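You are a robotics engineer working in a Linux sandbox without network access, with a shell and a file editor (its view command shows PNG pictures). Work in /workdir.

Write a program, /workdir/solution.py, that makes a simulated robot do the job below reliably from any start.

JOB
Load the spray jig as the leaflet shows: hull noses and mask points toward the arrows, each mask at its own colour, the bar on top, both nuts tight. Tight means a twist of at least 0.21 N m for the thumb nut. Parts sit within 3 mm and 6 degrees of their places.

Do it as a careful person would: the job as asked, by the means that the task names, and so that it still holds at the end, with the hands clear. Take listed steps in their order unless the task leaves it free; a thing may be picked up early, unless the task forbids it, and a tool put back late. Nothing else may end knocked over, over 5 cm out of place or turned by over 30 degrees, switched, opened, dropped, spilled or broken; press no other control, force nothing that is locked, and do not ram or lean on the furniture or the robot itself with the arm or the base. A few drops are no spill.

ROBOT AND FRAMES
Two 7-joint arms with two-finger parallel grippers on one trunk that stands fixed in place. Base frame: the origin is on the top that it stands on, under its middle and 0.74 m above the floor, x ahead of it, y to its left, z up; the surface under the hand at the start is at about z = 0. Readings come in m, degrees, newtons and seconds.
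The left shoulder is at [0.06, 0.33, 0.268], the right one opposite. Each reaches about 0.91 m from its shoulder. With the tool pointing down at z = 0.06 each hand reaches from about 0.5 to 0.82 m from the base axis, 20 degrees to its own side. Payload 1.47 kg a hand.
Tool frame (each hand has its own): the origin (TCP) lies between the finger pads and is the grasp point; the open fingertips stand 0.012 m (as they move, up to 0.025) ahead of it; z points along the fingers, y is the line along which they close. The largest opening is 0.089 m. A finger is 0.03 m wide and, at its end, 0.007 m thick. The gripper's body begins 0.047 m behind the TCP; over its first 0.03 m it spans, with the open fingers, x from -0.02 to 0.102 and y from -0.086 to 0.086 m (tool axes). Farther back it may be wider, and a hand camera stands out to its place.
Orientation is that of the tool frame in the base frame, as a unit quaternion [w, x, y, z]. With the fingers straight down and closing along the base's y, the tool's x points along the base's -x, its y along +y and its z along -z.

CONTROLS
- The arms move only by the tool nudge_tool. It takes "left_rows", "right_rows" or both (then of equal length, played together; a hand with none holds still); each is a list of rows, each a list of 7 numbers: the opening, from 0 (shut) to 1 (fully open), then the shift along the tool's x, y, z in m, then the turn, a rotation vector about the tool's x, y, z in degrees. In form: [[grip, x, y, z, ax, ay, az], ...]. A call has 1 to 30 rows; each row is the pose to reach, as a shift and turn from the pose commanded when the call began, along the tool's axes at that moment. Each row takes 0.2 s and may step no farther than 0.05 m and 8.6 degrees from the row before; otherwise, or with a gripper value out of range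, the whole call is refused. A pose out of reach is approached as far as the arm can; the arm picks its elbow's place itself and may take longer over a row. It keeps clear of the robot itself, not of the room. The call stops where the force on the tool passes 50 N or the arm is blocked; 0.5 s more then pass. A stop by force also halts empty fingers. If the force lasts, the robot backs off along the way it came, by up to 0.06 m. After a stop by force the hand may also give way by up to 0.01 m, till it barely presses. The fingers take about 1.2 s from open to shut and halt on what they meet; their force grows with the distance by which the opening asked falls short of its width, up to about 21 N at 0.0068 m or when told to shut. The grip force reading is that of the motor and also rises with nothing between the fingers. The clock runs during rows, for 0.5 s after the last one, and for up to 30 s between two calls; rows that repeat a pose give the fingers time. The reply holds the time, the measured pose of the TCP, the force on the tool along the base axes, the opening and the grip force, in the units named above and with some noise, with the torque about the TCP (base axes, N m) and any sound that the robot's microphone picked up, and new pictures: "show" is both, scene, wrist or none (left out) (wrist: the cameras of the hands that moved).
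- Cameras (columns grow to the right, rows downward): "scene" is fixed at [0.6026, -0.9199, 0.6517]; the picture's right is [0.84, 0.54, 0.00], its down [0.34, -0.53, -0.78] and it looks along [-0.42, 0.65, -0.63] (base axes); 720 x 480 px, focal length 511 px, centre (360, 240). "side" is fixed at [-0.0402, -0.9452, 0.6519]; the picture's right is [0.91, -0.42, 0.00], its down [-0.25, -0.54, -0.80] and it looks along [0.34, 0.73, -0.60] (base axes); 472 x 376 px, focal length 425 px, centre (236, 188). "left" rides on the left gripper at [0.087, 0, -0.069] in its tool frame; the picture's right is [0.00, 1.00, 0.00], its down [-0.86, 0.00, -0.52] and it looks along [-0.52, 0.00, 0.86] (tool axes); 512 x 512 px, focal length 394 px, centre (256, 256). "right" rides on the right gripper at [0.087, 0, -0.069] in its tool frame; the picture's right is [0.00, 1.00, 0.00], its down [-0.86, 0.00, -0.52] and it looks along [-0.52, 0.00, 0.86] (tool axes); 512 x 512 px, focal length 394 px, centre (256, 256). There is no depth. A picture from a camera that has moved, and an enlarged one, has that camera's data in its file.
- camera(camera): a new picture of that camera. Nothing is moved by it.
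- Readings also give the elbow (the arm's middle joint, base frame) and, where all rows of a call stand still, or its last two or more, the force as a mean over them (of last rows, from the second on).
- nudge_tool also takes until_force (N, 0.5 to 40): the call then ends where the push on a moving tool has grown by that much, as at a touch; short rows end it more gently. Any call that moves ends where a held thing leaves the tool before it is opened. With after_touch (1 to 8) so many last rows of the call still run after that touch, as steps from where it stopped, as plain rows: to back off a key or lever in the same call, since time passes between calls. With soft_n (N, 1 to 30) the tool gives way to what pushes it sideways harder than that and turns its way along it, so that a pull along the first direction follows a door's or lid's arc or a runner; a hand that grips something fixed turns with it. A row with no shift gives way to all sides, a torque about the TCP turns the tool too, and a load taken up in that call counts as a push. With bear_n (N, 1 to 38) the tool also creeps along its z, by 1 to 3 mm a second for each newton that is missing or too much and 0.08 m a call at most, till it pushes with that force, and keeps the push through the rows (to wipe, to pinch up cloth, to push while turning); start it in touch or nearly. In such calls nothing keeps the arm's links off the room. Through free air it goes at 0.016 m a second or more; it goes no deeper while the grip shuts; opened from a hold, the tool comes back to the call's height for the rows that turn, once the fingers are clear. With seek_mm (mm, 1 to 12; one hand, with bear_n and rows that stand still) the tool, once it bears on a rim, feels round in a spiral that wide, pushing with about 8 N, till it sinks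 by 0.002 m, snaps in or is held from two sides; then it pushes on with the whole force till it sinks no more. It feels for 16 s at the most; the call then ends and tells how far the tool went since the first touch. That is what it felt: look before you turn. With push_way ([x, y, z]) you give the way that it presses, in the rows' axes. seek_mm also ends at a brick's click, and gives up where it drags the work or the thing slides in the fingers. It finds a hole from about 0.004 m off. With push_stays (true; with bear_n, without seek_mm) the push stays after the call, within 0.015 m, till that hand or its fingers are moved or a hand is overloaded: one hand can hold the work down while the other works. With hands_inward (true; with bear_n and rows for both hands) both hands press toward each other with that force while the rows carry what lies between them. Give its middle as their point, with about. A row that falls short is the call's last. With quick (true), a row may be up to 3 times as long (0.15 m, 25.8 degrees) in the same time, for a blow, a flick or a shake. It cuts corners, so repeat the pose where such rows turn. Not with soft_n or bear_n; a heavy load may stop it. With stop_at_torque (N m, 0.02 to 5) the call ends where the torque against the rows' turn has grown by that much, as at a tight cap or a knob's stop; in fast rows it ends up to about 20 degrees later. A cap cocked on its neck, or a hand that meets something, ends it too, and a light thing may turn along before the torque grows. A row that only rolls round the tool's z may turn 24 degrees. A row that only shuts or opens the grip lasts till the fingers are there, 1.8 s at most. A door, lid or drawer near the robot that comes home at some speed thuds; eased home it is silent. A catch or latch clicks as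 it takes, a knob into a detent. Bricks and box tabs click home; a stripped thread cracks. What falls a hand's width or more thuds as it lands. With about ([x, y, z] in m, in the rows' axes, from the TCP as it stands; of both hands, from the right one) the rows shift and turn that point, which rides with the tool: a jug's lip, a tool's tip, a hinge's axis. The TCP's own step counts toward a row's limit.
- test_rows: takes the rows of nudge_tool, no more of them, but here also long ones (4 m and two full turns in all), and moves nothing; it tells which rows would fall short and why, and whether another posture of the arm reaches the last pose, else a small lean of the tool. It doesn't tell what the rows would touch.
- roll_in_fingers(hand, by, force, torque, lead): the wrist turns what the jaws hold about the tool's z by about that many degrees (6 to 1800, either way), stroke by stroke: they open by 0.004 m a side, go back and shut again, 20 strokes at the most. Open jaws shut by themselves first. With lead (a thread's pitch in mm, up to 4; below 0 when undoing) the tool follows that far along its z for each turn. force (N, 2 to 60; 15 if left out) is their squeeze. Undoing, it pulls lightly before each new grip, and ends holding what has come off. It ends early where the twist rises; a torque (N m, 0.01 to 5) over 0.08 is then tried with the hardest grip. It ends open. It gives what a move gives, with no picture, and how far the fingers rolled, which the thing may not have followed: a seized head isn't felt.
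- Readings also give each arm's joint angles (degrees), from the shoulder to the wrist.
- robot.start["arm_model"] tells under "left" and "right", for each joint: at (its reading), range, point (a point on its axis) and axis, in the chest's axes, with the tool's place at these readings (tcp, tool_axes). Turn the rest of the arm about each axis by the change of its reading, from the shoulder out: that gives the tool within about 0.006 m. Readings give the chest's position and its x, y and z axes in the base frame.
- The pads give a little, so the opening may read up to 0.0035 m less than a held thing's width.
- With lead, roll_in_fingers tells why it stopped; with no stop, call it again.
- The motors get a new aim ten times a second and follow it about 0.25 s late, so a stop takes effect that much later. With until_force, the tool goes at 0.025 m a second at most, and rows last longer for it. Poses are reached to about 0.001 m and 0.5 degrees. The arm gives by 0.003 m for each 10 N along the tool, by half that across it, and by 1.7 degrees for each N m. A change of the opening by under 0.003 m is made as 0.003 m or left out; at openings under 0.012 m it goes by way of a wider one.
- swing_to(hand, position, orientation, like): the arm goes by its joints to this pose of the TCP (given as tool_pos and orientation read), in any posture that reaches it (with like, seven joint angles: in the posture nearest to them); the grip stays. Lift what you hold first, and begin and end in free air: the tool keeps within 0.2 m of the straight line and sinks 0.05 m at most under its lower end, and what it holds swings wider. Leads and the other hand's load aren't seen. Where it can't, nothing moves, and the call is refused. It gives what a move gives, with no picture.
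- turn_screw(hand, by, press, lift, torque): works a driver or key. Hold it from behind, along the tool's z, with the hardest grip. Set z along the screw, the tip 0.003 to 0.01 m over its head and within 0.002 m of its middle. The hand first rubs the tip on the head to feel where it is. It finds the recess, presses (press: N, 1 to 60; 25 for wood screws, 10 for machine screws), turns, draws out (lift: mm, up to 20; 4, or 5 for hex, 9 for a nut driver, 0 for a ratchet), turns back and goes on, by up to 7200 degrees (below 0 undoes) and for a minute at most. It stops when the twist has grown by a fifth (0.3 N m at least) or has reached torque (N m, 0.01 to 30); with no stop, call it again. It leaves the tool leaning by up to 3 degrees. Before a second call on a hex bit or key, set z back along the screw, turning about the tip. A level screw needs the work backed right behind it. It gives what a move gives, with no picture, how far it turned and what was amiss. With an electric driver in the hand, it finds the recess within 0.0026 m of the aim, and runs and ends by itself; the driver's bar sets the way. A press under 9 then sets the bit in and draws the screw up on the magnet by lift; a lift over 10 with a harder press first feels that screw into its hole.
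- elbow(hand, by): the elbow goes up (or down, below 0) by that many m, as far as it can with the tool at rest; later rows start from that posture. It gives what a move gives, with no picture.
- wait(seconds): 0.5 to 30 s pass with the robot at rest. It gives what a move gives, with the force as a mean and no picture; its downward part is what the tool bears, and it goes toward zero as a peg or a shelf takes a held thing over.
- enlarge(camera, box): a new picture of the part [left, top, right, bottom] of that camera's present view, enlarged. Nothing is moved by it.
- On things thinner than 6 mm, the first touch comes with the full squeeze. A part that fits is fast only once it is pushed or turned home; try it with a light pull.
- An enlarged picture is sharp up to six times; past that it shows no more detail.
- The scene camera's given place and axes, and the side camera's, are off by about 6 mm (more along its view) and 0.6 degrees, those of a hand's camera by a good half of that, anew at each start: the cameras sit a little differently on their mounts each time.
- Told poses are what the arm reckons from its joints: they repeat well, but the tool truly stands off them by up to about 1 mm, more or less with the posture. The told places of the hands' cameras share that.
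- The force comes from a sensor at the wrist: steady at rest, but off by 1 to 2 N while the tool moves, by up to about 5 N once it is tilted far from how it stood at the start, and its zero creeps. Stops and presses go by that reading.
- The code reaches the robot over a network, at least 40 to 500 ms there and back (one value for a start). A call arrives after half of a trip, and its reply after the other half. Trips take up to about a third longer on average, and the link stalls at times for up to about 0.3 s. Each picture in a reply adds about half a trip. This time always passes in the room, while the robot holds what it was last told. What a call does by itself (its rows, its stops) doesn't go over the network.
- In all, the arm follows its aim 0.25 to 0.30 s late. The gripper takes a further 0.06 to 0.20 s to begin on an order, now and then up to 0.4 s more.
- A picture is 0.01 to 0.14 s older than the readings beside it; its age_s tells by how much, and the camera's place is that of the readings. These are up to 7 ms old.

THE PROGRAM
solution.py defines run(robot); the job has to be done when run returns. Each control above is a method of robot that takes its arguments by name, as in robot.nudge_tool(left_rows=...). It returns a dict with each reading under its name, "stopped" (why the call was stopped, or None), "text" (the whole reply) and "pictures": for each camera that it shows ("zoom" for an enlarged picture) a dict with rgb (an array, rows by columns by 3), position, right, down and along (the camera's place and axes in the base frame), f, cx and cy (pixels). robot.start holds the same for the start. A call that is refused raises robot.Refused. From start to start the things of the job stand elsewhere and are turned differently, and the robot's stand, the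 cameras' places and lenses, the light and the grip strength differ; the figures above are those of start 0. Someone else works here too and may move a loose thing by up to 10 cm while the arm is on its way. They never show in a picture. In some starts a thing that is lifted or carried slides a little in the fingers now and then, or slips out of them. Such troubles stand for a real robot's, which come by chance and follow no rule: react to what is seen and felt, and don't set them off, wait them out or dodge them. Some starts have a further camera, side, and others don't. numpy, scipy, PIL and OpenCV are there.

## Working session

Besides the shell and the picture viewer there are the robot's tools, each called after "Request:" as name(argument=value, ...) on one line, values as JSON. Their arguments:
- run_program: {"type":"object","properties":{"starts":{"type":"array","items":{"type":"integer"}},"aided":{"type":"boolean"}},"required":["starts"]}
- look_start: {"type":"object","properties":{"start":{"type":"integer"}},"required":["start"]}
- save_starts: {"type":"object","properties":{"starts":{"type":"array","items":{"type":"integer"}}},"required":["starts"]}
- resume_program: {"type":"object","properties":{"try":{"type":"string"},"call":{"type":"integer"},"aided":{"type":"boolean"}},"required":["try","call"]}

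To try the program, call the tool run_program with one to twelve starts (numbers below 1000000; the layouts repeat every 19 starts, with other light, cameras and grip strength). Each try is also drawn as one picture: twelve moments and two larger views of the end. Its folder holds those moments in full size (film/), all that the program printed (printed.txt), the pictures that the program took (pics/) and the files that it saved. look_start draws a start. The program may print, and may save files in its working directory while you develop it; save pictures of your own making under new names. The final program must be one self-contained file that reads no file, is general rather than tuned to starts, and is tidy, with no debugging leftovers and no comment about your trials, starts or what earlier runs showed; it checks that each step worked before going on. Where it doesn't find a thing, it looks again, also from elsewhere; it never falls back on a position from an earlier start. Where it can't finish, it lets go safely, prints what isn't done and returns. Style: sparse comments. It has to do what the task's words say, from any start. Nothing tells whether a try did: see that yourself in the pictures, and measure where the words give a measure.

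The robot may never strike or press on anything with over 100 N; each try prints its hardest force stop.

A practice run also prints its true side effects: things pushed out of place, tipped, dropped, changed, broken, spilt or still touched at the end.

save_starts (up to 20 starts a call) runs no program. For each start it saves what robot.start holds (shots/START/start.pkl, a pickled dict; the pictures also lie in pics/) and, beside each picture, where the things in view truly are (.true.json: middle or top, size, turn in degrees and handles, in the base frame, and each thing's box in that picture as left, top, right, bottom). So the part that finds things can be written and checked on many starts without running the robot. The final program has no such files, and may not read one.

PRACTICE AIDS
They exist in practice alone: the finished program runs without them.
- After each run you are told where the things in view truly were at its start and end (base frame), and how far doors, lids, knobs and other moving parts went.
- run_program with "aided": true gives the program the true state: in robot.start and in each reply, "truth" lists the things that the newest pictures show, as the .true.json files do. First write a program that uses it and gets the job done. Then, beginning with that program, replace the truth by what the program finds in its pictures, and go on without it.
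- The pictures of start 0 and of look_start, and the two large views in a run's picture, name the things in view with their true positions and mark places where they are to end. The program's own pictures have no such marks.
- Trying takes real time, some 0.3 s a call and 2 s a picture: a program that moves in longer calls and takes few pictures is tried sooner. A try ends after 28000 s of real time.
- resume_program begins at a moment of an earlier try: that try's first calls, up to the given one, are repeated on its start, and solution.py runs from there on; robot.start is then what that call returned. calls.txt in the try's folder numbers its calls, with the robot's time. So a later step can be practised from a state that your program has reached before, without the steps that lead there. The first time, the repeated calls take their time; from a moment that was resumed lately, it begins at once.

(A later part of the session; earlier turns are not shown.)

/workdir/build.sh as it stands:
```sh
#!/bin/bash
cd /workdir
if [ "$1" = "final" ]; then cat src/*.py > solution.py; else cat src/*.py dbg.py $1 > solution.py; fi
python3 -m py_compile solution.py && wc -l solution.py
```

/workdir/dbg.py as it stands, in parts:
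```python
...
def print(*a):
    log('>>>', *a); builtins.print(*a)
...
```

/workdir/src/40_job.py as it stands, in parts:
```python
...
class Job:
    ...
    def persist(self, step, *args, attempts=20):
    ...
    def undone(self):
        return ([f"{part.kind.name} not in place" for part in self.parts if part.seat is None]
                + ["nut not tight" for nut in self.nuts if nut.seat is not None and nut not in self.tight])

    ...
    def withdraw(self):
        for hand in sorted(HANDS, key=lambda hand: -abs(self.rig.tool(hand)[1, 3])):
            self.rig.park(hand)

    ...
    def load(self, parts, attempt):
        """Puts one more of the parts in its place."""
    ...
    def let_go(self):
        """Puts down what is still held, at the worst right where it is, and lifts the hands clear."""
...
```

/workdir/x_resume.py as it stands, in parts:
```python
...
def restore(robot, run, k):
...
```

```bash
cd /workdir; cat src/28_room.py src/30_rig.py; cat dbg.py x_resume.py x_toss.py
```

```text
# ---------------------------------------------------------------- the room

WALL_GAP = 0.008


def box(place, corners):
    low, high = corners.min(0), corners.max(0)
    return place @ frame((low + high) / 2), (high - low) / 2


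class Room:
    """The table's edges and the tall things on it. Until it is surveyed, all but its near part is barred."""

    def __init__(self):
        self.back, self.left, self.right = 0.64, 0.485, -0.6
        self.leaflet = None
        self.jars = []

    def survey(self, views):
        score, place = search(views, LEAFLET, (0.3, -0.4), (0.7, 0.4), turns=(-0.5, 0.5))[0]
        if score < 0.5:
            raise Trouble("the leaflet isn't in sight")
        view = max(views, key=lambda v: v.shown.mean() - abs(v.camera[1, 3] - place[1, 3]))
        self.leaflet = fit(view, LEAFLET.edges, place, leeway(6, 0.1, 0.01, 2), 0.012).pose
        views = [view.without(self.screen()) for view in views]
        run, along = np.arange(0.3, 0.95, 2 * MM), np.arange(0.1, 0.6, 0.005)
        self.left, self.right = table_edge(views, 1, run + 0.1, along), table_edge(views, 1, -run - 0.1, along)
        self.back = table_edge(views, 0, run + 0.28, np.arange(-0.8, self.left - 0.02, 0.005))
        self.jars = [place for score, place in search(views, JAR, *self.bounds(0.15), count=5) if score > 0.5]

    def screen(self, margin=0.0):
        """The leaflet's outline, less a margin at its foot."""
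        return [carry(self.leaflet, np.maximum(LEAFLET.corners, (margin, -1, 0)))]

    def open_at(self, point):
        """Whether a loose thing could lie there."""
        low, high = self.bounds()
        x, y, _ = carry(inv(self.leaflet), point)
        on_table = np.all(low < point[:2]) and np.all(point[:2] < high + WALL_GAP)
        return on_table and not (0.01 < x < 0.19 and abs(y) < 0.21)

    def bounds(self, near=-0.04):
        return np.array([near, self.right]), np.array([self.back, self.left])

    def tall(self, gap=0.0):
        """Boxes round the tall things; the walls are taken to stand gap behind the table's edges."""
        far = np.array([2, 2, 2.0])
        boxes = [(flat(self.back + gap + 2, 0), far), (flat(0, self.left + gap + 2), far),
                 (flat(0, self.right - 2.15), far * (1, 1, 0.14))]
        if self.leaflet is None:
            return boxes + [(flat(2.42, 0), far * (1, 1, 0.135))]
        card = self.leaflet @ frame(axes=ry(LEAN))
        return boxes + [box(card, grid((-6, 10), (-216, 216), 0, 312)),
                        box(self.leaflet, grid((100, 193), (-150, 150), 0, 150)),
                        *(box(jar, JAR.corners) for jar in self.jars)]

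# ---------------------------------------------------------------- moving the robot

PARK = np.radians([0, -25, 0, 75, 0, 100, 0])
CLEAR, FLOOR = 0.098, 0.088
LEVEL = 20 * DEG
TRAVEL = np.array([1, 1, 1, 1, 1, 1, 0.4])


def between(a, b, step, turn=8 * DEG, first=False):
    """Frames along the straight way from a to b."""
    d = six_of(inv(a) @ b)
    n = int(max(1, np.ceil(np.linalg.norm(d[:3]) / step), np.ceil(np.linalg.norm(d[3:]) / turn)))
    return [a @ small(d * i / n) for i in range(0 if first else 1, n + 1)]


class Rig:
    """The robot, with moves that are planned clear of the room."""

    def __init__(self, robot, room):
        self.robot, self.room, self.state = robot, room, robot.start
        self.arms = {hand: Arm(robot.start, hand) for hand in HANDS}
        self.aim = {hand: self.tool(hand) for hand in HANDS}
        self.grip = dict.fromkeys(HANDS, 1.0)
        self.rng = np.random.default_rng(0)

    def call(self, name, **args):
        try:
            reply = getattr(self.robot, name)(**args)
        except self.robot.Refused as refusal:
            raise Trouble(f"{name} was refused: {refusal}") from None
        if "left_tool_pos" in reply:
            self.state = reply
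        return reply

    def tool(self, hand):
        w, x, y, z = self.state[f"{hand}_orientation"]
        return frame(self.state[f"{hand}_tool_pos"], Rotation.from_quat([x, y, z, w]).as_matrix())

    def joints(self, hand):
        return np.radians(self.state[f"{hand}_joint angles"])

    def width(self, hand):
        return self.state[f"{hand}_width"]

    def picture(self, hand):
        reply = self.call("nudge_tool", **{f"{hand}_rows": [[self.grip[hand], 0, 0, 0, 0, 0, 0]]}, show="wrist")
        return reply["pictures"][hand]

    def space(self, hand, shape=None, other_parked=False):
        other = other_hand(hand)
        balls = self.arms[other].balls(PARK if other_parked else self.joints(other), hand_balls(FULL_OPENING))
        return Space(self.arms[hand], self.room.tall(), np.vstack([TRUNK, np.concatenate(balls, 1)[0]]),
                     np.vstack([arm.column for arm in self.arms.values()]),
                     hand_balls(self.width(hand)) if shape is None else shape)

    def play(self, hand, frames, **guard):
        """Goes through frames in one call; tells why it was stopped, if it was."""
        steps = [six_of(inv(self.aim[hand]) @ f) for f in frames]
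        rows = [[self.grip[hand], *map(float, d[:3]), *map(float, d[3:] / DEG)] for d in steps]
        stopped = self.call("nudge_tool", **{f"{hand}_rows": rows}, **guard)["stopped"]
        # The commanded pose isn't told, so it is tracked and drawn toward the measured one.
        miss = six_of(inv(frames[-1]) @ self.tool(hand))
        share = 1.0 if stopped or "bear_n" in guard or np.linalg.norm(miss[:3]) > 3 * MM else 0.4
        self.aim[hand] = frames[-1] @ small(share * miss)
        return stopped

    def glide(self, hand, *targets, step=0.03, hold=1):
        """Moves through free air along straight lines."""
        frames = [self.aim[hand]]
        for target in targets:
            frames += between(frames[-1], target, step)
        frames = frames[1:] + [targets[-1]] * hold
        for part in np.array_split(np.array(frames), int(np.ceil(len(frames) / 20))):
            stopped = self.play(hand, part)
            distance, angle = apart(self.tool(hand), part[-1])
            if stopped or distance > 8 * MM or angle > 4 * DEG:
                raise Trouble(stopped or f"the {hand} hand fell short")

    def settle(self, hand, target, distance=0.6 * MM, angle=0.4 * DEG):
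        for _ in range(5):
            self.glide(hand, target)
            if np.all(np.less(apart(self.tool(hand), target), (distance, angle))):
                return

    def feel(self, hand, target, force, step=0.005):
        """Creeps toward target till the tool meets something; tells how far short it stopped."""
        frames = between(self.aim[hand], target, max(step, apart(self.aim[hand], target)[0] / 28))
        self.play(hand, frames, until_force=force)
        return self.tool(hand)[2, 3] - target[2, 3]

    def seek(self, hand, width):
        """Bears down and feels round for a hole; tells how far the tool sank."""
        before = self.tool(hand)[2, 3]
        self.play(hand, [self.aim[hand]] * 3, bear_n=8, seek_mm=width)
        return before - self.tool(hand)[2, 3]

    def jaws(self, hand, opening):
        self.grip[hand] = float(np.clip(opening / FULL_OPENING, 0, 1))
        if abs(self.width(hand) - opening) > MM:
            self.call("nudge_tool", **{f"{hand}_rows": [[self.grip[hand], 0, 0, 0, 0, 0, 0]]})
        return self.width(hand)

    def roll(self, hand, degrees, pitch, twist):
        reply = self.call("roll_in_fingers", hand=hand, by=degrees, lead=pitch, torque=twist, force=30)
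        self.aim[hand], self.grip[hand] = self.tool(hand), self.width(hand) / FULL_OPENING
        return reply

    def turn_back(self, hand, target):
        """Rolls the open hand to a frame on its own axis, the way that unwinds the wrist."""
        angle = yaw_of(inv(self.aim[hand]) @ target)
        wrist = self.joints(hand)[6]
        angle = min((angle, angle - np.sign(angle) * 2 * np.pi), key=lambda a: abs(wrist + a * self.arms[hand].sense))
        self.glide(hand, self.aim[hand] @ flat(0, 0, angle / 2), target)

    def swing(self, hand, q):
        target = self.arms[hand].tool(q)
        x, y, z, w = map(float, Rotation.from_matrix(target[:3, :3]).as_quat())
        reply = self.call("swing_to", hand=hand, position=target[:3, 3].tolist(), orientation=[w, x, y, z],
                          like=np.degrees(q).tolist())
        self.aim[hand] = self.tool(hand)
        if reply["stopped"]:
            raise Halt(reply["stopped"])

    def rise(self, hand):
        """Draws the hand straight up till it is above everything low."""
        balls = carry_balls(self.tool(hand), hand_balls(self.width(hand)))
        lack = CLEAR + 0.006 - (balls[:, 2] - balls[:, 3]).min()
        if lack > 0.004:
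            self.glide(hand, raised(self.tool(hand), lack), hold=0)

    def travel(self, hand, goal, load=None, any_posture=False):
        """Takes the hand to a posture; a load, given as balls, is kept level."""
        if load is None:
            self.rise(hand)
        shape = hand_balls(self.width(hand)) if load is None else np.vstack([hand_balls(self.width(hand)), load])
        reason = f"no free way for the {hand} arm"
        for attempt in range(5):
            there = np.all(np.less(apart(self.tool(hand), self.arms[hand].tool(goal)), (4 * MM, 2 * DEG)))
            if there and (any_posture or np.abs(goal - self.joints(hand)).max() < 3 * DEG):
                return
            path = self.space(hand, shape).route(self.joints(hand), goal, FLOOR, self.rng,
                                                 np.pi if load is None else LEVEL, direct=attempt == 0)
            if path is None:
                continue
            try:
                for a, b in zip(path, path[1:]):
                    for q in self.stages(hand, a, b):
                        self.swing(hand, q)
                        if np.abs(q - self.joints(hand)).max() > 25 * DEG:
                            raise Trouble(f"the {hand} arm took another posture")
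                return
            except Halt:
                raise
            except Trouble as trouble:
                reason = str(trouble)
        raise Trouble(reason)

    def stages(self, hand, a, b):
        """Splits a straight joint move into swings that keep the tool near a straight line."""
        way = self.arms[hand].chain(np.linspace(a, b, 9))[0][-1]
        bulge = np.linalg.norm(way - np.linspace(way[0], way[-1], 9), axis=1).max()
        if np.abs(b - a).max() < 100 * DEG and bulge < 0.12 and way[:, 2].min() > way[[0, -1], 2].min() - 0.03:
            return [b]
        return self.stages(hand, a, (a + b) / 2) + self.stages(hand, (a + b) / 2, b)

    def park(self, hand):
        self.travel(hand, PARK, any_posture=True)

    def effort(self, hand, q):
        return 0.3 * np.abs(q - self.joints(hand)) @ TRAVEL

    def reach(self, hand, targets):
        """Takes the empty hand to whichever of the tool frames is easiest."""
        q = np.vstack([self.arms[hand].postures(target, 15 * DEG) for target in targets])
        cost = self.space(hand).strain(q) + self.effort(hand, q)
        if not np.isfinite(cost).any():
            raise Trouble(f"the {hand} hand can't get there")
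        self.travel(hand, q[cost.argmin()], any_posture=True)



# ---------------------------------------------------------------- DEBUG
import pickle, time, functools
np.set_printoptions(precision=1, suppress=True, linewidth=200)
import builtins
def log(*a):
    with open('log.txt', 'a') as f: builtins.print(*a, file=f)
def print(*a):
    log('>>>', *a); builtins.print(*a)
DBG = dict(n=0, truth=None, k=0, job=None)
def _note(r):
    return ' | '.join(l for l in r['text'].split('\n') if not any(l.startswith(p) for p in('t:','left_','right_','chest','head','left joints','right joints')))
_call = Rig.call
def call(self, name, **a):
    DBG['n'] += 1
    try:
        r = _call(self, name, **a)
    except Trouble as t:
        log('   #%d REFUSED %s' % (DBG['n'], t)); raise
    if r.get('truth'): DBG['truth'] = r['truth']
    n = _note(r).replace('the force on the tool changed by as much as was asked; the commanded pose now lies on the row\'s line, as far along as the tool got', 'touch')
    if 'leant' not in n: n = ' | '.join(p for p in n.split(' | ') if not p.startswith(('hardest press', 'stops so far')))
    if n.strip(' |') and not n.startswith('pictures'): log('   #%d t=%.0f %s: %s' % (DBG['n'], self.state['t'], name, n[:260]))
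    return r
Rig.call = call
def truth_of(part):
    best = None
    for t in DBG['truth'] or []:
        key = {'tumbled nut': 'thumb nut', 'hull': 'casting', 'bar': 'clamp bar', 'nut': 'thumb nut', 'upturned nut': 'thumb nut', 'upturned hull': 'casting', 'hull on its side': 'casting', 'bar on its edge': 'clamp bar', 'jig': 'spray jig'}.get(part[0], part[0].replace(' ', ' spray '))
        if t['name'].endswith(key) and 'centre' in t:
            P = flat(*t['centre'][:2], (t['yaw'] - 90) * DEG, t['foot_top_z'][0])
            P = P @ {'jig': flat(-.005, 0), 'hull': flat(.004, 0), 'bar': flat(0, 0, np.pi / 2)}.get(part[0], np.eye(4))
            d = np.linalg.norm((P - part[1])[:3, 3])
            if best is None or d < best[0]: best = (d, P)
    if best is None: return ''
    e = six_of(inv(best[1]) @ part[1])
    return 'err %s %s' % (e[:3] / MM, e[3:] / DEG)
_look = Job.look
def look(self, hand):
    v = _look(self, hand); DBG['k'] += 1
    st = {k: x for k, x in self.rig.state.items() if k != 'pictures'}
    pickle.dump(dict(pic=self.rig.state['pictures'][hand], state=st, hand=hand, error=v.eye.error, cast=v.eye.cast, jig=self.jig, n=DBG['n'],
                     parts=[(p.kind.name, p.pose, p.grip, p.seat) for p in self.parts]), open('v%03d.pkl' % DBG['k'], 'wb'))
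    return v
Job.look = look
_fit = fit
def fit(view, edges, guess, *a, **k):
    f = _fit(view, edges, guess, *a, **k)
    DBG.setdefault('sup', []).append(f.support)
    return f
def watched(name, what):
    fn = getattr(Job, name)
    @functools.wraps(fn)
    def w(self, *a, **k):
        DBG['sup'] = []; nm, before = what(self, *a)
        try:
            return fn(self, *a, **k)
        finally:
            nm, after = what(self, *a)
            mv = '' if before is None or after is None else 'moved %s %s' % (six_of(inv(before) @ after)[:3] / MM, six_of(inv(before) @ after)[3:] / DEG)
            log('      v%03d %s %s %.2f/%d %s %s' % (DBG['k'], name, nm, max(DBG['sup'] or [0]), len(DBG['sup']), mv, '' if after is None else truth_of((nm, after))))
    setattr(Job, name, w)
watched('see_jig', lambda s, v: ('jig', s.jig))
watched('see_stud', lambda s, v, x: ('jig', s.jig))
watched('see_loose', lambda s, v, p: (p.kind.name, p.pose))
watched('see_held', lambda s, v, p: (p.kind.name, v.tool @ inv(p.grip)))
watched('check_seat', lambda s, h, p, x: (p.kind.name, p.pose))
watched('see_nut', lambda s, h, p: (p.kind.name, p.pose))
def traced(cls, name, show=lambda r: ''):
    fn = getattr(cls, name)
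    @functools.wraps(fn)
    def w(self, *a, **k):
        rig = self.rig if cls is Job else self
        what = ' '.join(x.kind.name if isinstance(x, Part) else x if isinstance(x, str) else '' for x in a).strip()
        t0 = time.process_time()
        if cls is Job: log('#%d t=%.0f %s %s %s' % (DBG['n'], rig.state['t'], name, what, k or ''))
        r = fn(self, *a, **k)
        if show(r): log('   #%d %s -> %s (%.1fs)' % (DBG['n'], name, show(r), time.process_time() - t0))
        return r
    setattr(cls, name, w)
for n in ('survey', 'calibrate', 'load', 'take', 'convey', 'insert', 'tighten', 'find', 'relay', 'put_down', 'turn_over', 'drag', 'pluck', 'inspect'): traced(Job, n)
traced(Job, 'plan', lambda p: p and '%s %.1f grip %s yaw %.0f goal %d' % (p.hand, p.cost, p.grip[:3, 3] / MM, yaw_of(p.grip) / DEG, p.goal))
traced(Rig, 'roll', lambda r: 'left %s right %s' % (np.round(r['left_joint angles']), np.round(r['right_joint angles'])))
traced(Rig, 'seek', lambda r: '%.1f mm' % (r / MM))
traced(Rig, 'feel', lambda r: '%.1f mm' % (r / MM))

_swing0 = Rig.swing
def _swing1(self, hand, q):
    a = self.joints(hand)
    try: _swing0(self, hand, q)
    finally:
        if np.abs(q - self.joints(hand)).max() > 10 * DEG: log('   #%d POSTURE %s from %s asked %s got %s' % (DBG['n'], hand, np.degrees(a).round(), np.degrees(q).round(), np.degrees(self.joints(hand)).round()))
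Rig.swing = _swing1


# ---- resume from the pickles of an earlier run
import glob as _glob
def restore(robot, run, k):
    base = '/workdir/runs/%s/' % run
    D = [pickle.load(open(f, 'rb')) for f in sorted(_glob.glob(base + 'v*.pkl'))[:k]]
    first = pickle.load(open('/workdir/shots/0/start.pkl', 'rb'))
    class P:
        Refused = robot.Refused
        start = first
        def __getattr__(s, n): return getattr(robot, n)
    job = Job(P()); job.rig.state = robot.start
    job.rig.aim = {h: job.rig.tool(h) for h in HANDS}
    job.rig.grip = {h: 0.0 if robot.start[h + '_grasp_force'] > 6 else min(1, job.rig.width(h) / FULL_OPENING) for h in HANDS}
    for d in [pickle.load(open(f, 'rb')) for f in sorted(_glob.glob(base + 'v*.pkl'))[::3]]: job.eyes[d['hand']].error, job.eyes[d['hand']].cast = d['error'], d['cast']
    job.room.survey([View(job.eyes[d['hand']], d['pic'], d['state'][d['hand'] + '_tool_pos'], d['state'][d['hand'] + '_width']) for d in D[:4]])
    job.jig = D[-1]['jig']
    for p, (n, pose, grip, seat) in zip(job.parts, D[-1]['parts']): p.pose, p.grip, p.seat = pose, grip, seat
    job.nest_of = {m.name: y for m, y in zip(MASKS.values(), (90, 0, -90))}
    return job

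def pic_view(job, path, opening):
    import json
    from PIL import Image
    pic = json.load(open(path[:-4] + '.json')); pic['rgb'] = np.array(Image.open(path).convert('RGB'))
    hand = path[:-4].rsplit('_', 1)[1]
    cam = frame(pic['position'], Rotation.from_matrix(np.array([pic['right'], pic['down'], pic['along']]).T).as_matrix())
    return View(job.eyes[hand], pic, (cam @ inv(MOUNT))[:3, 3], opening)
def restore_pics(robot, run, live=True):
    """a job with all but the nuts in place, from the pictures of a final build's run"""
    first = pickle.load(open('/workdir/shots/0/start.pkl', 'rb'))
    class P:
        Refused = robot.Refused if live else Exception
        start = first
        def __getattr__(s, n): return getattr(robot, n)
    job = Job(P())
    if live:
        job.rig.state = robot.start
        job.rig.aim = {h: job.rig.tool(h) for h in HANDS}
        job.rig.grip = {h: min(1, job.rig.width(h) / FULL_OPENING) for h in HANDS}
    F = [f for f in sorted(_glob.glob('/workdir/runs/%s/pics/*.png' % run)) if not f.rsplit('/', 1)[1].startswith('000')]
    over = [pic_view(job, f, o) for f, o in zip(F[:4], (FULL_OPENING, 0, FULL_OPENING, 0))]
    job.room.survey(over); job.set_jig(search([v.without(job.room.screen()) for v in over], JIG, *job.room.bounds())[0][1])
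    for hand in HANDS:
        views = [pic_view(job, f, FULL_OPENING) for f in F[4:14] if f.endswith(hand + '.png')][:5]
        m, yaw = job.jig[:2, 3], yaw_of(job.jig)
        job.set_jig(calibrate(views, JIG, [search([v], JIG, m - .022, m + .022, turns=(yaw - .08, yaw + .08))[0][1] for v in views]))
    job.room.survey(over)
    if live:
        for hand in HANDS:
            v = View(job.eyes[hand], job.rig.picture(hand), job.rig.tool(hand)[:3, 3], job.rig.width(hand))
            told = frame(job.rig.state['pictures'][hand]['position'], v.told[:3, :3])
            log('mount', hand, (inv(v.told) @ told)[:3, 3] / MM)
            job.eyes[hand].error = inv(v.told) @ told @ job.eyes[hand].error
    for h, m, y in zip(job.hulls, job.masks.values(), NESTS): h.seat, m.seat = flat(0, y * MM, 0, PLATE), flat(0, y * MM, 0, MASK_FLOOR)
    job.bar.seat = flat(0, 0, np.pi / 2, BAR_FLOOR); job.set_jig(job.jig)
    return job

# ---- experiment: drop a nut on purpose, again and again, and let the program pick it up
class Tossed(Exception): pass
def nut_truth():
    return [(np.round(np.array(t['centre']) / MM), t.get('tilt')) for t in DBG['truth'] or [] if 'nut' in t['name'] and 'centre' in t]
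def toss_loop(job, rounds, seed):
    rng, rig = np.random.default_rng(seed), job.rig
    def toss(hand, nut, seat):
        held = inv(nut.grip)
        for _ in range(12):
            what = rng.choice(['leaflet', 'leaflet', 'jig', 'jig', 'wall', 'open'])
            d = rng.uniform(.025, .07)
            if what == 'leaflet': p, aim = carry(job.room.leaflet, (-d, rng.uniform(-.24, .24), 0)), job.room.leaflet[:3, 0]
            elif what == 'jig':
                s = rng.choice([-1, 1]); p, aim = carry(job.jig, (s * (.08 + d), rng.uniform(-.17, .17), 0)), -s * job.jig[:3, 0]
            elif what == 'wall': p, aim = np.array([rng.uniform(.25, .55), job.room.left - .06 - d, 0]), np.array([0, 1., 0])
            else: p, aim = np.array([rng.uniform(.3, .45), rng.uniform(-.3, .3), 0]), np.array([1., 0, 0])
            if box_gap(np.r_[p[:2], .01, .02][None, None], job.clutter(nut))[0] < 0: continue
            pitch = rng.choice([-36, -25, 30, 40]) * DEG
            tools = [flat(*p[:2], y) @ release(pitch, held) for y in rng.uniform(0, 2 * np.pi, 4)]
            try: goal = job.convey(hand, nut, [t @ held for t in tools])
            except Trouble:
                if not job.holds(hand, nut): raise
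                continue
            start = rig.aim[hand]
            step = rng.uniform(.002, .006) if what != 'wall' else .008
            way = [frame(aim * step * k) @ start for k in range(1, 6)]
            if rig.space(hand).trace(rig.joints(hand), way)[1][0] == np.inf: way = [start] * 5
            rig.grip[hand] = .55; rig.play(hand, way); job.held = nut.pose = None
            rig.call('wait', seconds=3); job.look(hand)
            log('TOSSED', what, np.round(p[:2] / MM), 'pitch %.0f' % (pitch / DEG), nut_truth())
            raise Tossed
        raise Tossed
    for n in range(rounds):
        job.insert = toss; t0 = rig.state['t']
        try: job.persist(job.load, job.nuts, attempts=12)
        except Tossed:
            print('ROUND %d picked up after %.0f s' % (n, rig.state['t'] - t0)); job.let_go()
        except Trouble as t:
            print('ROUND %d FAILED %s' % (n, nut_truth())); break
    del job.insert
def run(robot):
    job = Job(robot)
    try:
        views = job.persist(job.survey)
        for hand in HANDS: job.persist(job.calibrate, hand)
        job.room.survey(views); job.take_stock(views)
        for parts in (job.hulls, list(job.masks.values()), [job.bar]):
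            for _ in parts: job.persist(job.load, parts)
        job.persist(job.fasten)
        log('TOSSING from call', DBG['n'])
        toss_loop(job, 8, int(abs(job.jig[0, 3]) * 1e5))
        job.persist(job.fasten, attempts=12)
    except Trouble as t: print('Giving up', t)
    job.let_go(); job.withdraw(); print('undone', job.undone())
```

```bash
cd /workdir; cat src/25_things.py; cat ed.py; cat lg.sh; ls runs | tail -30
```

```text
# ---------------------------------------------------------------- the things, in mm

# Steps in colour from outside an edge to inside it; CHANGE stands for any step.
CHANGE, BRIGHT, DARK, GOLD, RED = (0, 0, 0), (1, 1, 1), (-1, -1, -1), (1, 1, -2.2), (1, -1, -0.3)


def edge(a, b, count, tint=CHANGE, profile=((0, 0),), margin=0.1):
    """Samples of an edge with the thing on its left; profile lists (out, up) steps that may form the skyline."""
    a, b = np.array(a, float), np.array(b, float)
    along = unit(b - a)
    outward = unit(np.array([along[1], -along[0], 0]))
    points = a + np.linspace(margin, 1 - margin, count)[:, None] * (b - a)
    points = np.stack([points + outward * out + (0, 0, up) for out, up in (profile * 3)[:3]], 1)
    return [(points * MM, *(np.tile(v, (count, 1)) for v in (along, outward, tint)))]


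def outline(corners, z, counts, *args, **keys):
    sides = zip(corners, corners[1:] + corners[:1], counts)
    return [e for a, b, count in sides if count for e in edge((*a, z), (*b, z), count, *args, **keys)]


def rim(x, radius, z, count, *args):
    corners = (circle(radius / np.cos(np.pi / count), count, 0)[:, :2] / MM + (x, 0)).tolist()
    return outline(corners, z, [1] * count, *args, margin=0.5)


def joined(edges):
    return [np.concatenate(column) for column in zip(*edges)]


def placed(place, edges):
    profile, along, outward, tint = edges
    return [carry(place, profile), along @ place[:3, :3].T, outward @ place[:3, :3].T, tint]


def oblong(x0, x1, y0, y1):
    return [(x0, y0), (x1, y0), (x1, y1), (x0, y1)]


def grid(xs, ys, *zs):
    return np.array([(x, y, z) for x in xs for y in ys for z in zs], float) * MM


def circle(radius, count, z):
    angles = np.arange(count) * 2 * np.pi / count
    return np.c_[radius * np.cos(angles), radius * np.sin(angles), np.full(count, z)] * MM


def border(x0, x1, half, z, nx, ny):
    return np.vstack([grid(np.linspace(x0, x1, nx + 2)[1:-1], (-half, half), z),
                      grid((x0, x1), np.linspace(-half, half, ny + 2)[1:-1], z)])


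@dataclass(eq=False)
class Kind:
    """How a thing looks: colours at spots, for finding it, and edges, for measuring it."""
    name: str
    spots: list
    edges: list
    corners: np.ndarray
    spacing: float
    cell: float = 2 * MM
    period: float = 2 * np.pi

    @property
    def colour(self):
        return self.spots[0][0]

    @property
    def round(self):
        return self.period < 1

    def leeway(self, across, up, tilt, yaw):
        return leeway(across, up, tilt, 0.01 if self.round else yaw * max(1, 0.045 / self.corners[:, 0].max()))


NESTS = (-90, 0, 90)
STUD = 148


def jig_edges():
    edges = outline(oblong(-72.5, 82.7, -163.7, 163.7), 14.2, (16, 32, 16, 32), CHANGE,
                    ((0, 0), (1, -1.5), (1, -14)), 0.04)
    for y in NESTS:
        for s in (-1, 1):
            for corners in (((59, 8.9), (69.3, 8.9), (69.3, 22), (59, 22)), ((69.3, 22), (82, 0), (82, 22))):
                corners = [(cx, y + s * cy) for cx, cy in corners][::s]
                edges += outline(corners, 14.2, [3] * len(corners), DARK, margin=0.25)
            for x in (25, -36):
                corners = oblong(x - 5, x + 5, y + s * 28, y + s * 30)[::s]
                edges += outline(corners, 21.7, (0, 1, 3, 1) if s > 0 else (3, 1, 0, 1), BRIGHT, margin=0.3)
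        edges += outline(oblong(50.5, 53, y - 14, y + 14), 24.7, (1, 4, 1, 0), BRIGHT, margin=0.3)
        edges += outline(oblong(-61, -58.5, y - 22, y + 22), 22.6, (1, 0, 1, 6), BRIGHT, margin=0.3)
    return joined(edges)


def hull_edges():
    side = dict(profile=((0, 0), (0, -13.5)))
    return joined(rim(0, 10.6, 21.3, 32, DARK) + edge((-50, -24.8, 19.5), (35, -24.8, 19.5), 16, **side)
                  + edge((35, 24.8, 19.5), (-50, 24.8, 19.5), 16, **side) + edge((48, -15, 13.5), (48, 15, 13.5), 6))


def nut_edges(sight):
    """The edges of a nut that show from the direction sight, about the middle of its head."""
    up = np.array([0, 0, 1.0])
    rings = ((14.75, 5, 1, 40), (14.75, -5, -1, 40), (8.85, -10, -1, 24), (4.15, 5, 1, 16), (4.9, -10, -1, 16))
    rows = [(radius * out + z * up, np.cross(up, out), out + face * up, radius > 5)
            for radius, z, face, count in rings for out in unit(circle(1, count, 0))]
    rows += [((14.75 if z > -5 else 8.85) * out + z * up, up, out, True)
             for z in (-8.5, -6.5, -3, -1, 1, 3) for out in unit(np.cross(sight + 1e-3, [up, -up]))]
    points, along, outward, outer = map(np.array, zip(*rows))
    x, y, z = ((points + 0.3 * outward)[:, None] + np.arange(-35, 35)[:, None] * sight).T
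    blocked = (np.abs(z + 2.5) < 7.5) & (np.hypot(x, y) < np.where(z > -5, 14.75, 8.85))
    tint = np.where(outer[:, None], np.outer(~blocked.any(0), GOLD), (-1, -1, 0))
    shown = ~blocked[35:].any(0) & (np.abs(along @ sight) < 0.9) & (outer | (abs(sight[2]) > 0.25))
    return [column[shown] for column in (np.repeat(points[:, None] * MM, 3, 1), along, outward, tint)]


def flank_edges():
    track = [(-45.5, -4.5), (-43.5, -7), (-34, -11), (34, -11), (43.5, -7), (45.5, -4.5)]
    edges = (outline(track, 48.2, (3, 7, 14, 7, 3, 0), DARK, ((0, 0), (0, -46.7)), 0.15)
             + edge((28, 9, 49.7), (-28, 9, 49.7), 14, CHANGE, ((0, 0), (2, -6), (1, -49))))
    for x in np.linspace(-32, 32, 6):
        wheel = [(x - 4.9, -4.5), (x - 2.8, -8.9), (x + 2.8, -8.9), (x + 4.9, -4.5)]
        edges += outline(wheel, 48, (1, 0, 1, 0), BRIGHT, margin=0.5)
    return joined(edges)


def belly_edges():
    edges = []
    for s in (-1, 1):
        edges += edge((34 * s, 23.9 * s, 22.5), (-34 * s, 23.9 * s, 22.5), 14, DARK)
        edges += edge((-34 * s, 16.6 * s, 22.5), (34 * s, 16.6 * s, 22.5), 14, DARK, ((0, 0), (0, -3.5)))
        edges += outline(oblong(-44.5, 44.5, s * 16.6, s * 23.9)[::s], 15, (0, 3, 0, 3), DARK,
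                         ((0, 0), (-2, 3.5), (0, -3)), 0.25)
    return joined(edges)


def mask_edges(z, rails):
    side = ((0, 0), (0, rails))
    return (edge((-58, 28.6, z), (-58, -28.6, z), 12, GOLD) + edge((38, -28.6, z), (38, 28.6, z), 12)
            + edge((-48, -28.6, z), (30, -28.6, z), 14, GOLD, side)
            + edge((30, 28.6, z), (-48, 28.6, z), 14, GOLD, side)
            + outline([(38, -28.6), (58, -3), (58, 3), (38, 28.6)], z, (5, 0, 5, 0)))


def on_card(ys, ups):
    return grid((0,), ys, *ups) @ ry(LEAN).T


LEAN = 30 * DEG
LEAFLET = Kind(
    "leaflet",
    [("paper", 0.25, on_card(np.linspace(-190, 190, 9), (14,))),
     ("paper", 0.25, on_card((-200, 200), (30, 90, 150, 210))),
     ("paper", -0.25, on_card(np.linspace(-190, 190, 9), (-8,))),
     ("paper", -0.25, on_card((-220, 220), (30, 90, 150, 210)))],
    joined(outline([(0, 210), (0, -210)], 3, (30, 0)) + edge((0, -210, 3), (153, -210, 265), 20)
           + edge((153, -210, 265), (153, 210, 265), 30) + edge((153, 210, 265), (0, 210, 3), 20)),
    np.vstack([on_card((-210, 210), (0, 306)), grid((193,), (-210, 210), 0)]), 0.2, 4 * MM)
JAR = Kind("jar", [("dark", 0.5, circle(18, 8, 72)), ("dark", -0.5, circle(36, 12, 72))],
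           [], grid((-28, 28), (-28, 28), 0, 72), 0.05, 3 * MM, 0.01)
JIG = Kind(
    "jig",
    [("steel", 0.35, border(-64, 52, 156, 14, 4, 10)), ("steel", -0.35, border(-84, 94, 175, 7, 5, 10)),
     ("steel", -0.15, grid((66,), [y + d for y in NESTS for d in (-15, 0, 15)], 14)),
     ("steel", 0.15, grid((-48,), [y + d for y in NESTS for d in (-15, 0, 15)], 14))],
    jig_edges(), grid((-74, 84), (-165, 165), 0, 25), 0.2, 4 * MM)
HULL = Kind(
    "hull",
    [("sand", 0.35, grid((-46, -32, -18, 18, 30, 41), (-18, 0, 18), 20)), ("dark", 0.25, circle(6, 6, 21)),
     ("sand", -0.3, border(-63, 56, 33, 10, 6, 3)),
     ("rough", 0.15, grid((-48, -44, -40), (-12, -6, 0, 6, 12), 20)),
     ("rough", -0.15, grid((32, 36, 40), (-12, -6, 0, 6, 12), 20))],
    hull_edges(), grid((-56, 48), (-25, 25), 0, 22), 0.045)
MASKS = {colour: Kind(
    f"{colour} mask",
    [("gold", 0.3, border(-53, 33, 23, 11, 5, 4)), ("gold", -0.25, border(-66, 45, 37, 6, 5, 4)),
     (colour, 0.2, grid((44,), (-10, 0, 10), 11)), (colour, 0.25, circle(5, 6, 29))],
    joined(mask_edges(11, -11) + rim(0, 8.85, 28.3, 20, CHANGE, ((0, 0), (0, -17.3)))),
    grid((-58, 58), (-29, 29), 0, 12), 0.05) for colour in ("green", "brown", "white")}
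MASKS_ON_KNOB = {colour: Kind(
    f"upturned {colour} mask",
    [("gold", 0.3, border(-53, 33, 23, 19, 5, 4)), ("gold", -0.25, border(-66, 45, 38, 20, 5, 4)),
     (colour, 0.25, grid((44,), (-10, 0, 10), 19)), ("gold", 0.2, circle(5, 6, 26))],
    joined(mask_edges(18.5, 10.3) + rim(0, 8, 26.5, 16)), grid((-58, 58), (-29, 29), 0, 29), 0.05) for colour in MASKS}
BAR = Kind(
    "bar",
    [("red", 0.4, grid(np.linspace(-130, 130, 8), (-6, 6), 12)), ("red", 0.1, grid((-159, 159), (-6, 6), 12)),
     ("red", -0.4, grid(np.linspace(-150, 150, 8), (-21, 21), 6)), ("red", -0.1, grid((-173, 173), (-6, 6), 6))],
    joined(outline(oblong(-165, 165, -12, 12), 12, (50, 5, 50, 5), RED, ((0, 0), (0, -12)), 0.1)
           + rim(STUD, 4.9, 12, 16, (-1, 0, 0)) + rim(-STUD, 4.9, 12, 16, (-1, 0, 0))),
    grid((-165, 165), (-12, 12), 0, 12), 0.1, 3 * MM, np.pi)
NUT = Kind(
    "nut", [("gold", 0.5, circle(10, 8, 15)), ("gold", -0.5, circle(24, 12, 7))],
    joined(rim(0, 14.75, 15, 25) + rim(0, 14.75, 15, 23, CHANGE, ((0, 0), (0, -10)))
           + rim(0, 4.15, 15, 24, (-1, -1, 0))),
    grid((-15, 15), (-15, 15), 0, 15), 0.028, 1.5 * MM, 0.01)
HULL_ON_SIDE = Kind(
    "hull on its side",
    [("sand", 0.4, grid(np.linspace(-44, 44, 7), (1, 5), 50)), ("dark", 0.25, grid(np.linspace(-26, 26, 5), (-9,), 48)),
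     ("dark", 0.1, grid((-39, 39), (-7.5,), 48)), ("sand", -0.1, grid((-56, 56), (-2, 4), 50)),
     ("sand", -0.15, border(-66, 66, 40, 25, 4, 3))],
    flank_edges(), grid((-53, 53), (-11, 11), 0, 50), 0.045)
HULL_ON_BACK = Kind(
    "upturned hull",
    [("sand", 0.35, grid(np.linspace(-36, 36, 5), (-10, 0, 10), 20)),
     ("dark", 0.25, grid(np.linspace(-30, 30, 5), (-20, 20), 22)), ("dark", 0.15, grid((-41, 41), (-20, 20), 19)),
     ("dark", -0.1, grid((-50, 50), (-20, 20), 13)), ("dark", -0.15, border(-58, 58, 33, 10, 5, 3))],
    belly_edges(), grid((-53, 53), (-25, 25), 0, 22), 0.045, period=np.pi)
BAR_ON_EDGE = Kind(
    "bar on its edge",
    [("red", 0.4, grid(np.linspace(-130, 130, 8), (-2, 2), 24)), ("red", 0.1, grid((-159, 159), (-2, 2), 24)),
     ("red", -0.4, grid(np.linspace(-150, 150, 8), (-21, 21), 12)), ("red", -0.1, grid((-178, 178), (-2, 2), 12))],
    joined(outline(oblong(-165, 165, -6, 6), 24, (50, 4, 50, 4), RED, ((0, 0), (0, -24)), 0.1)),
    grid((-165, 165), (-6, 6), 0, 24), 0.1, 3 * MM, np.pi)
NUT_ON_HEAD = Kind(
    "upturned nut", [("gold", 0.5, circle(12, 8, 10)), ("gold", -0.5, circle(21, 12, 5))],
    joined(rim(0, 14.75, 10, 25) + rim(0, 14.75, 10, 17, CHANGE, ((0, 0), (0, -10))) + rim(0, 8.85, 15, 14)
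           + rim(0, 4.9, 15, 16, (-1, -1, 0))),
    NUT.corners, 0.028, 1.5 * MM, 0.01)
TUMBLED_NUT = Kind(
    "tumbled nut",
    [("gold", 0.5, circle(8.5, 12, 15)), ("gold", -0.15, circle(17, 16, 15)), ("gold", -0.35, circle(22, 16, 15))],
    NUT.edges, np.vstack([circle(14.75, 16, 15), circle(14.75, 16, 5), circle(8.85, 16, 0)]), 0.028, 1.5 * MM, 0.01)
HUB = frame((0, 0, 0.01))
STUD_TIP = joined(rim(0, 4, 82, 24, (-1, 1, 1), ((0, 0), (0, -13.5))))
STUDS = [grid((-4, 4), (y - 4, y + 4), 0, 82) for y in (-STUD, STUD)]
FIXTURES = [grid((-73, 83), (-164, 164), 0, 14), *STUDS,
            *(grid((-10, 10), (y - 10, y + 10), 0, 56) for y in (-STUD, STUD)),
            *(grid((x - 3, x + 3), (y - 22, y + 22), 0, 24) for x in (-60, 52) for y in NESTS),
            *(grid((x - 5, x + 5), (y - 30, y + 30), 0, 21) for x in (-36, 25) for y in NESTS)]


@dataclass(eq=False)
class Handling:
    """How a part is held and put in place."""
    grips: list
    width: float
    opening: float
    release: float
    depth: float = 0.0
    trials: np.ndarray = None
    peek: float = 0.0
    seek: float = 0.0


def grip_at(x, z, yaw, pitch=0):
    return frame((x * MM, 0, z * MM), ry(pitch * DEG)) @ fingers_down(0, 0, 0, yaw * DEG)


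# Grips are tool frames in the part's frame, each with a cost; trials are the aims tried in turn, in mm.
AROUND = np.array([(0, 0), (0, 0), (1, 0), (-1, 0), (0, 0.8), (0, -0.8)])
BY_SIDES = Handling(
    [(cost + abs(pitch) / 5, grip_at(x, z + abs(pitch) / 6, yaw, pitch)) for pitch in (0, -18, 18)
     for x, z, cost in ((-14, 31.8, 0), (0, 31.8, 1), (14, 33.5, 2.5), (-30, 33.5, 3), (-14, 38, 8))
     for yaw in (0, 180)],
    0.0497, 0.062, 0.056, 0.011, 3 * AROUND)
BY_KNOB = Handling([(0.5 * (yaw % 90 > 0), grip_at(0, 39.3, yaw)) for yaw in range(0, 360, 45)],
                   0.018, 0.036, 0.03, 0.011, 2 * AROUND)
BY_MIDDLE = Handling([(0, grip_at(0, 26.5, yaw)) for yaw in (0, 180)], 0.024, 0.035, 0.034, 0.027,
                     3 * AROUND[:4], peek=0.1, seek=4)
BY_RIM = Handling([(0, grip_at(0, 27.1, yaw)) for yaw in range(0, 360, 60)], 0.0295, 0.044, 0.044, 0.008,
                  1.2 * AROUND[:4], seek=3)


@dataclass(eq=False)
class Lie:
    """A way for a part to lie; for a wrong one, the part's own frame in it and grips for a hand to take it over."""
    kind: Kind
    handling: Handling
    upright: np.ndarray = None
    catches: list = None


def by_ends(x, z):
    return [grip_at(x, z, 0), grip_at(-x, z, 180)]


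def wrong_lie(kind, grips, width, origin, roll, catches, peek=0.0):
    handling = Handling([(0, grip) for grip in grips], *np.add(width, (0, 14, 14)) * MM, peek=peek)
    return Lie(kind, handling, frame(np.multiply(origin, MM), turn_about(0, roll * DEG)), catches)


HULL_LIES = (Lie(HULL, BY_SIDES),
             wrong_lie(HULL_ON_SIDE, by_ends(20, 53), 21.5, (0, -11, 24.85), -90, by_ends(20, 33)),
             wrong_lie(HULL_ON_BACK, by_ends(20, 30), 49.7, (0, 0, 22.5), 180, by_ends(20, 33)))
MASK_LIES = {colour: (Lie(MASKS[colour], BY_KNOB),
                      wrong_lie(MASKS_ON_KNOB[colour], [grip_at(-10, 39, yaw) for yaw in (0, 180)], 57.2,
                                (0, 0, 28.8), 180, by_ends(0, 41))) for colour in MASKS}
BAR_LIES = (Lie(BAR, BY_MIDDLE),
            wrong_lie(BAR_ON_EDGE, by_ends(22, 33), 12, (0, -6, 12), -90, by_ends(22, 26.5), peek=0.09))
NUT_LIES = UPRIGHT, UPTURNED, TUMBLED = (
    Lie(NUT, BY_RIM),
    wrong_lie(NUT_ON_HEAD, [grip_at(0, 35.7, yaw) for yaw in range(0, 360, 60)], 18, (0, 0, 15), 180,
              [grip_at(0, 31.5, yaw) for yaw in range(0, 360, 30)]),
    Lie(TUMBLED_NUT, Handling([], 0.0295, 0.042, 0.042, 0.07)))


def fit_tumbled(view, place):
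    """Fits a nut, at whatever tilt, that rests on a level place."""
    def refit(hub, reach):
        return fit(view, nut_edges(unit(carry(inv(hub), view.camera[:3, 3]))), hub, leeway(3, 3, 15, 0.01), reach)

    fits = []
    for tilt in np.linspace(0, np.pi, 9):
        tilted = frame(axes=ry(tilt))
        height = -carry(tilted @ inv(HUB), TUMBLED_NUT.corners)[:, 2].min()
        middle = toward(view, raised(place, 0.015), height - 0.015)
        fits += [refit(middle @ flat(0, 0, yaw) @ tilted, 0.004)
                 for yaw in np.arange(0, 2 * np.pi, 0.5 / max(np.sin(tilt), 0.05))]
    fits.sort(key=lambda one: -one.support)
    best = max((refit(one.pose, 0.002) for one in fits[:8]), key=lambda one: one.support)
    return Fit(best.pose @ inv(HUB), best.support, None)


class Part:
    """A thing to load: its pose if known, the tool's frame in it while held, its pose in the jig once in place."""

    def __init__(self, *lies):
        self.lies, self.lie = lies, lies[0]
        self.pose = self.grip = self.seat = None

    @property
    def kind(self):
        return self.lie.kind

    @property
    def handling(self):
        return self.lie.handling

    @property
    def fallen(self):
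        return self.lie is not self.lies[0]

    def outline(self):
        return carry(self.pose, self.kind.corners)

    def balls(self, grip):
        """Balls that cover it, in the tool's frame."""
        low, high = self.kind.corners.min(0), self.kind.corners.max(0)
        xs, ys = (np.linspace(a + 0.009, b - 0.009, int((b - a) / 0.03) + 2) for a, b in zip(low[:2], high[:2]))
        centres = carry(inv(grip), floor_grid(xs, ys, 0.011).reshape(-1, 3))
        return np.c_[centres, np.full(len(centres), 0.013)]
def sub(path,a,b,n=1):
    s=open(path).read(); assert s.count(a)==n,(path,a,s.count(a)); open(path,'w').write(s.replace(a,b))
A,V,T,O,R,J=('src/10_arm.py','src/20_vision.py','src/25_things.py','src/28_room.py','src/30_rig.py','src/40_job.py')
#!/bin/bash
# lg.sh run pattern before after
grep -n -B${3:-8} -A${4:-8} -m${5:-3} -- "$2" /workdir/runs/$1/log.txt | cut -d- -f2- | cut -c1-190
059_start223
060_start219
061_start219
062_start219
063_start219
064_start219
065_start219
066_start219
067_start219
068_start219
069_start224
069_start225
069_start226
069_start227
069_start228
069_start229
069_start230
069_start231
069_start232
069_start233
069_start234
069_start235
070_start232
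071_start232
072_start200
072_start201
072_start202
072_start203
072_start204
072_start206
```

```bash
cd /workdir; grep -n "TOSS\|ROUND" runs/072_start201/log.txt runs/072_start203/log.txt | cut -c1-220; echo; sed -n '/TOSSED wall/,+25p' runs/072_start201/log.txt | cut -c1-170 | head -40; cat x1.py; cat t75.py
```

```text
runs/072_start201/log.txt:150:TOSSING from call 309
runs/072_start201/log.txt:161:TOSSED jig [185. 220.] pitch 30 [(array([279.,  26.,  76.]), 0), (array([ 76., 233.,   8.]), 0)]
runs/072_start201/log.txt:162:>>> ROUND 0 picked up after 34 s
runs/072_start201/log.txt:189:TOSSED wall [488. 688.] pitch -36 [(array([279.,  26.,  76.]), 0), (array([612., 784.,   8.]), 180)]
runs/072_start201/log.txt:190:>>> ROUND 1 picked up after 114 s
runs/072_start201/log.txt:293:>>> ROUND 2 FAILED [(array([279.,  26.,  76.]), 0), (array([612., 784.,   8.]), 180)]
runs/072_start203/log.txt:157:TOSSING from call 324
runs/072_start203/log.txt:172:TOSSED jig [397. 141.] pitch -25 [(array([262., 214.,  76.]), 0), (array([380., 132.,   8.]), 0)]
runs/072_start203/log.txt:173:>>> ROUND 0 picked up after 37 s
runs/072_start203/log.txt:188:TOSSED jig [362. 162.] pitch 30 [(array([262., 214.,  76.]), 0), (array([386., 678.,  15.]), 90)]
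runs/072_start203/log.txt:189:>>> ROUND 1 picked up after 47 s
runs/072_start203/log.txt:283:>>> ROUND 2 FAILED [(array([262., 214.,  76.]), 0), (array([386., 678.,  15.]), 90)]

TOSSED wall [488. 688.] pitch -36 [(array([279.,  26.,  76.]), 0), (array([612., 784.,   8.]), 180)]
>>> ROUND 1 picked up after 114 s
#379 t=864 load  {'attempt': 0}
#379 t=864 find  
#389 t=882 plan nut 
#389 t=882 relay nut 
#389 t=882 plan nut 
#389 t=882 pluck nut 
#389 t=882 inspect nut 
      v082 see_loose tumbled nut 0.73/532 moved [ 1.5  3.9 16.3] [-178.1   -0.     0.9] err [ 0.1  0.8 16.3] [ -68.8 -166.1    3. ]
#393 t=889 drag tumbled nut 
>>> load: there is no room for a hand at the tumbled nut
#393 t=889 load  {'attempt': 1}
#393 t=889 inspect tumbled nut 
      v083 see_loose tumbled nut 0.89/82 moved [-0.4 -0.7  1.1] [-1.3 -0.5 -0.1] err [-0.1 -0.1 15.3] [ 68.4 165.6  -1.5]
#397 t=904 turn_over tumbled nut 
#397 t=904 plan tumbled nut 
#397 t=904 pluck tumbled nut 
#397 t=904 drag tumbled nut 
>>> load: there is no room for a hand at the tumbled nut
#397 t=904 load  {'attempt': 2}
#397 t=904 inspect tumbled nut 
      v084 see_loose tumbled nut 0.88/532 moved [ 0.4 -0.1 -0. ] [ 0.5  2.  -0. ] err [-0.4  0.1 15.4] [ -68.3 -165.2    1.1]
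#401 t=912 turn_over tumbled nut 
#401 t=912 plan tumbled nut 
#401 t=912 pluck tumbled nut 
def run(robot):
    job = restore_pics(robot, '069_start232')
    job.nuts[1].seat = flat(0, .148, 0, BAR_TOP); job.set_jig(job.jig); job.tight = [job.nuts[1]]
    log('jig', job.jig[:3, 3] / MM, yaw_of(job.jig) / DEG)
    try: job.persist(job.fasten, attempts=8)
    except Trouble as t: print(t)
    job.let_go(); job.withdraw(); print(job.undone())
exec(open('t74.py').read().split("if __name__")[0])
class Stop(Exception): pass
def go_over(self, part, plan):
    if plan is None: print('      no plan'); raise Stop
    t = self.rig.arms[plan.hand].tool(plan.over)
    print('      plan', plan.hand, '%.1f' % plan.cost, t[:3, 3] / MM, 'z', t[:3, 2], 'x', t[:3, 0], plan.over / DEG); raise Stop
Job.go_over = go_over; Job.inspect = lambda s, p: None
for run, ks, at in (('072_start203', (82, 87, 88, 94, 99), (.386, .678, .015)), ('072_start201', (82, 83), (.612, .784, .008))):
    for k in ks:
        job, v = job_at(run, k); nut = next(n for n in job.nuts if n.seat is None); nut.pose = flat(*at[:2]); t = time.time()
        try: job.see_loose(v, nut)
        except Trouble as e: print(run, k, e); continue
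        print(run, k, nut.kind.name, nut.pose[:3, 3] / MM, 'tilt %.0f' % (tilt_of(nut.pose) / DEG), '%.1fs' % (time.time() - t))
        if k in (82, 83):
            for f in (job.pluck, job.drag):
                t = time.time()
                try: print('     ', f.__name__, f(nut))
                except Stop: print('     ', f.__name__, '%.1fs' % (time.time() - t))
```

```bash
cd /workdir; sed -n '176,196p' runs/072_start203/log.txt | cut -c1-170; echo; sed -n '178,192p' runs/072_start201/log.txt | cut -c1-170; python3 - <<'E'
import pickle,glob
for r in ('072_start201','072_start203'):
    for f in sorted(glob.glob(f'runs/{r}/v*.pkl'))[72:80]:
        d=pickle.load(open(f,'rb')); print(r,f[-8:],d['n'],[(p[0],p[1] is not None,p[3] is not None) for p in d['parts'][-2:]])
E
```

```text
#359 t=686 plan nut 
   #359 plan -> right 4.0 grip [ 0.   0.  27.1] yaw 60 goal 2 (1.7s)
#359 t=686 take nut 
      v074 see_loose nut 0.97/1 moved [-0.7 -0.2  0. ] [ 0. -0.  0.] err [ 0.8 -0.7  0. ] [ 0. -0. -3.]
   #367 feel -> -0.4 mm (0.0s)
      v076 see_held nut 1.00/1 moved [ 0.  -0.2 -0.5] [ 0.2 -0.1  0. ] err [ 0.7 -0.   0.2] [ 0.3 -0.3 -3. ]
#372 t=706 convey right nut 
#373 t=708 convey right nut 
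#374 t=709 convey right nut 
#375 t=709 convey right nut 
#376 t=710 convey right nut 
   #378 t=715 nudge_tool: heard: thud
TOSSED jig [362. 162.] pitch 30 [(array([262., 214.,  76.]), 0), (array([386., 678.,  15.]), 90)]
>>> ROUND 1 picked up after 47 s
#380 t=719 load  {'attempt': 0}
#380 t=719 find  
#390 t=735 plan nut 
#390 t=735 relay nut 
#390 t=735 plan nut 
#390 t=735 pluck nut 
#390 t=735 inspect nut 

#352 t=811 inspect tumbled nut 
      v073 see_loose nut 0.99/1 moved [1.9 1.6 0. ] [-0.  -0.   0.2] err [-0.7 -1.   0. ] [   0.     0.  -144.4]
#358 t=823 plan nut 
   #358 plan -> left 4.2 grip [ 0.   0.  27.1] yaw 180 goal 0 (2.1s)
#358 t=823 take nut 
      v074 see_loose nut 0.99/1 moved [-1.4 -0.3 -0. ] [0. 0. 0.] err [0.2 0.1 0. ] [   0.     0.  -144.4]
   #368 feel -> 0.3 mm (0.0s)
      v076 see_held nut 0.98/1 moved [-0.   0.1  0.2] [0.  0.5 0. ] err [0.4 0.4 0.9] [   0.6    0.2 -144.5]
#373 t=850 convey left nut 
#374 t=852 convey left nut 
   #377 t=859 nudge_tool: heard: thud
TOSSED wall [488. 688.] pitch -36 [(array([279.,  26.,  76.]), 0), (array([612., 784.,   8.]), 180)]
>>> ROUND 1 picked up after 114 s
#379 t=864 load  {'attempt': 0}
#379 t=864 find  
072_start201 v073.pkl 358 [('nut', True, True), ('tumbled nut', True, False)]
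072_start201 v074.pkl 363 [('nut', True, True), ('nut', True, False)]
072_start201 v075.pkl 365 [('nut', True, True), ('nut', True, False)]
072_start201 v076.pkl 373 [('nut', True, True), ('nut', True, False)]
072_start201 v077.pkl 379 [('nut', True, True), ('nut', False, False)]
072_start201 v078.pkl 383 [('nut', True, True), ('nut', False, False)]
072_start201 v079.pkl 385 [('nut', True, True), ('nut', False, False)]
072_start201 v080.pkl 387 [('nut', True, True), ('nut', False, False)]
072_start203 v073.pkl 359 [('nut', False, False), ('nut', True, True)]
072_start203 v074.pkl 363 [('nut', True, False), ('nut', True, True)]
072_start203 v075.pkl 365 [('nut', True, False), ('nut', True, True)]
072_start203 v076.pkl 372 [('nut', True, False), ('nut', True, True)]
072_start203 v077.pkl 380 [('nut', False, False), ('nut', True, True)]
072_start203 v078.pkl 384 [('nut', False, False), ('nut', True, True)]
072_start203 v079.pkl 386 [('nut', False, False), ('nut', True, True)]
072_start203 v080.pkl 388 [('nut', False, False), ('nut', True, True)]
```

```bash
cd /workdir; cat > x1.py <<'E'
def run(robot):
    job = restore(robot, RUN, 77)
    job.tight = [n for n in job.nuts if n.seat is not None]
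    try: job.persist(job.fasten, attempts=10)
    except Trouble as t: print(t)
    job.let_go(); job.withdraw(); print(job.undone())
E
(cat x_resume.py x1.py; echo "RUN='072_start203'") > x2.py; ./build.sh x2.py
```

```text
2208 solution.py
```

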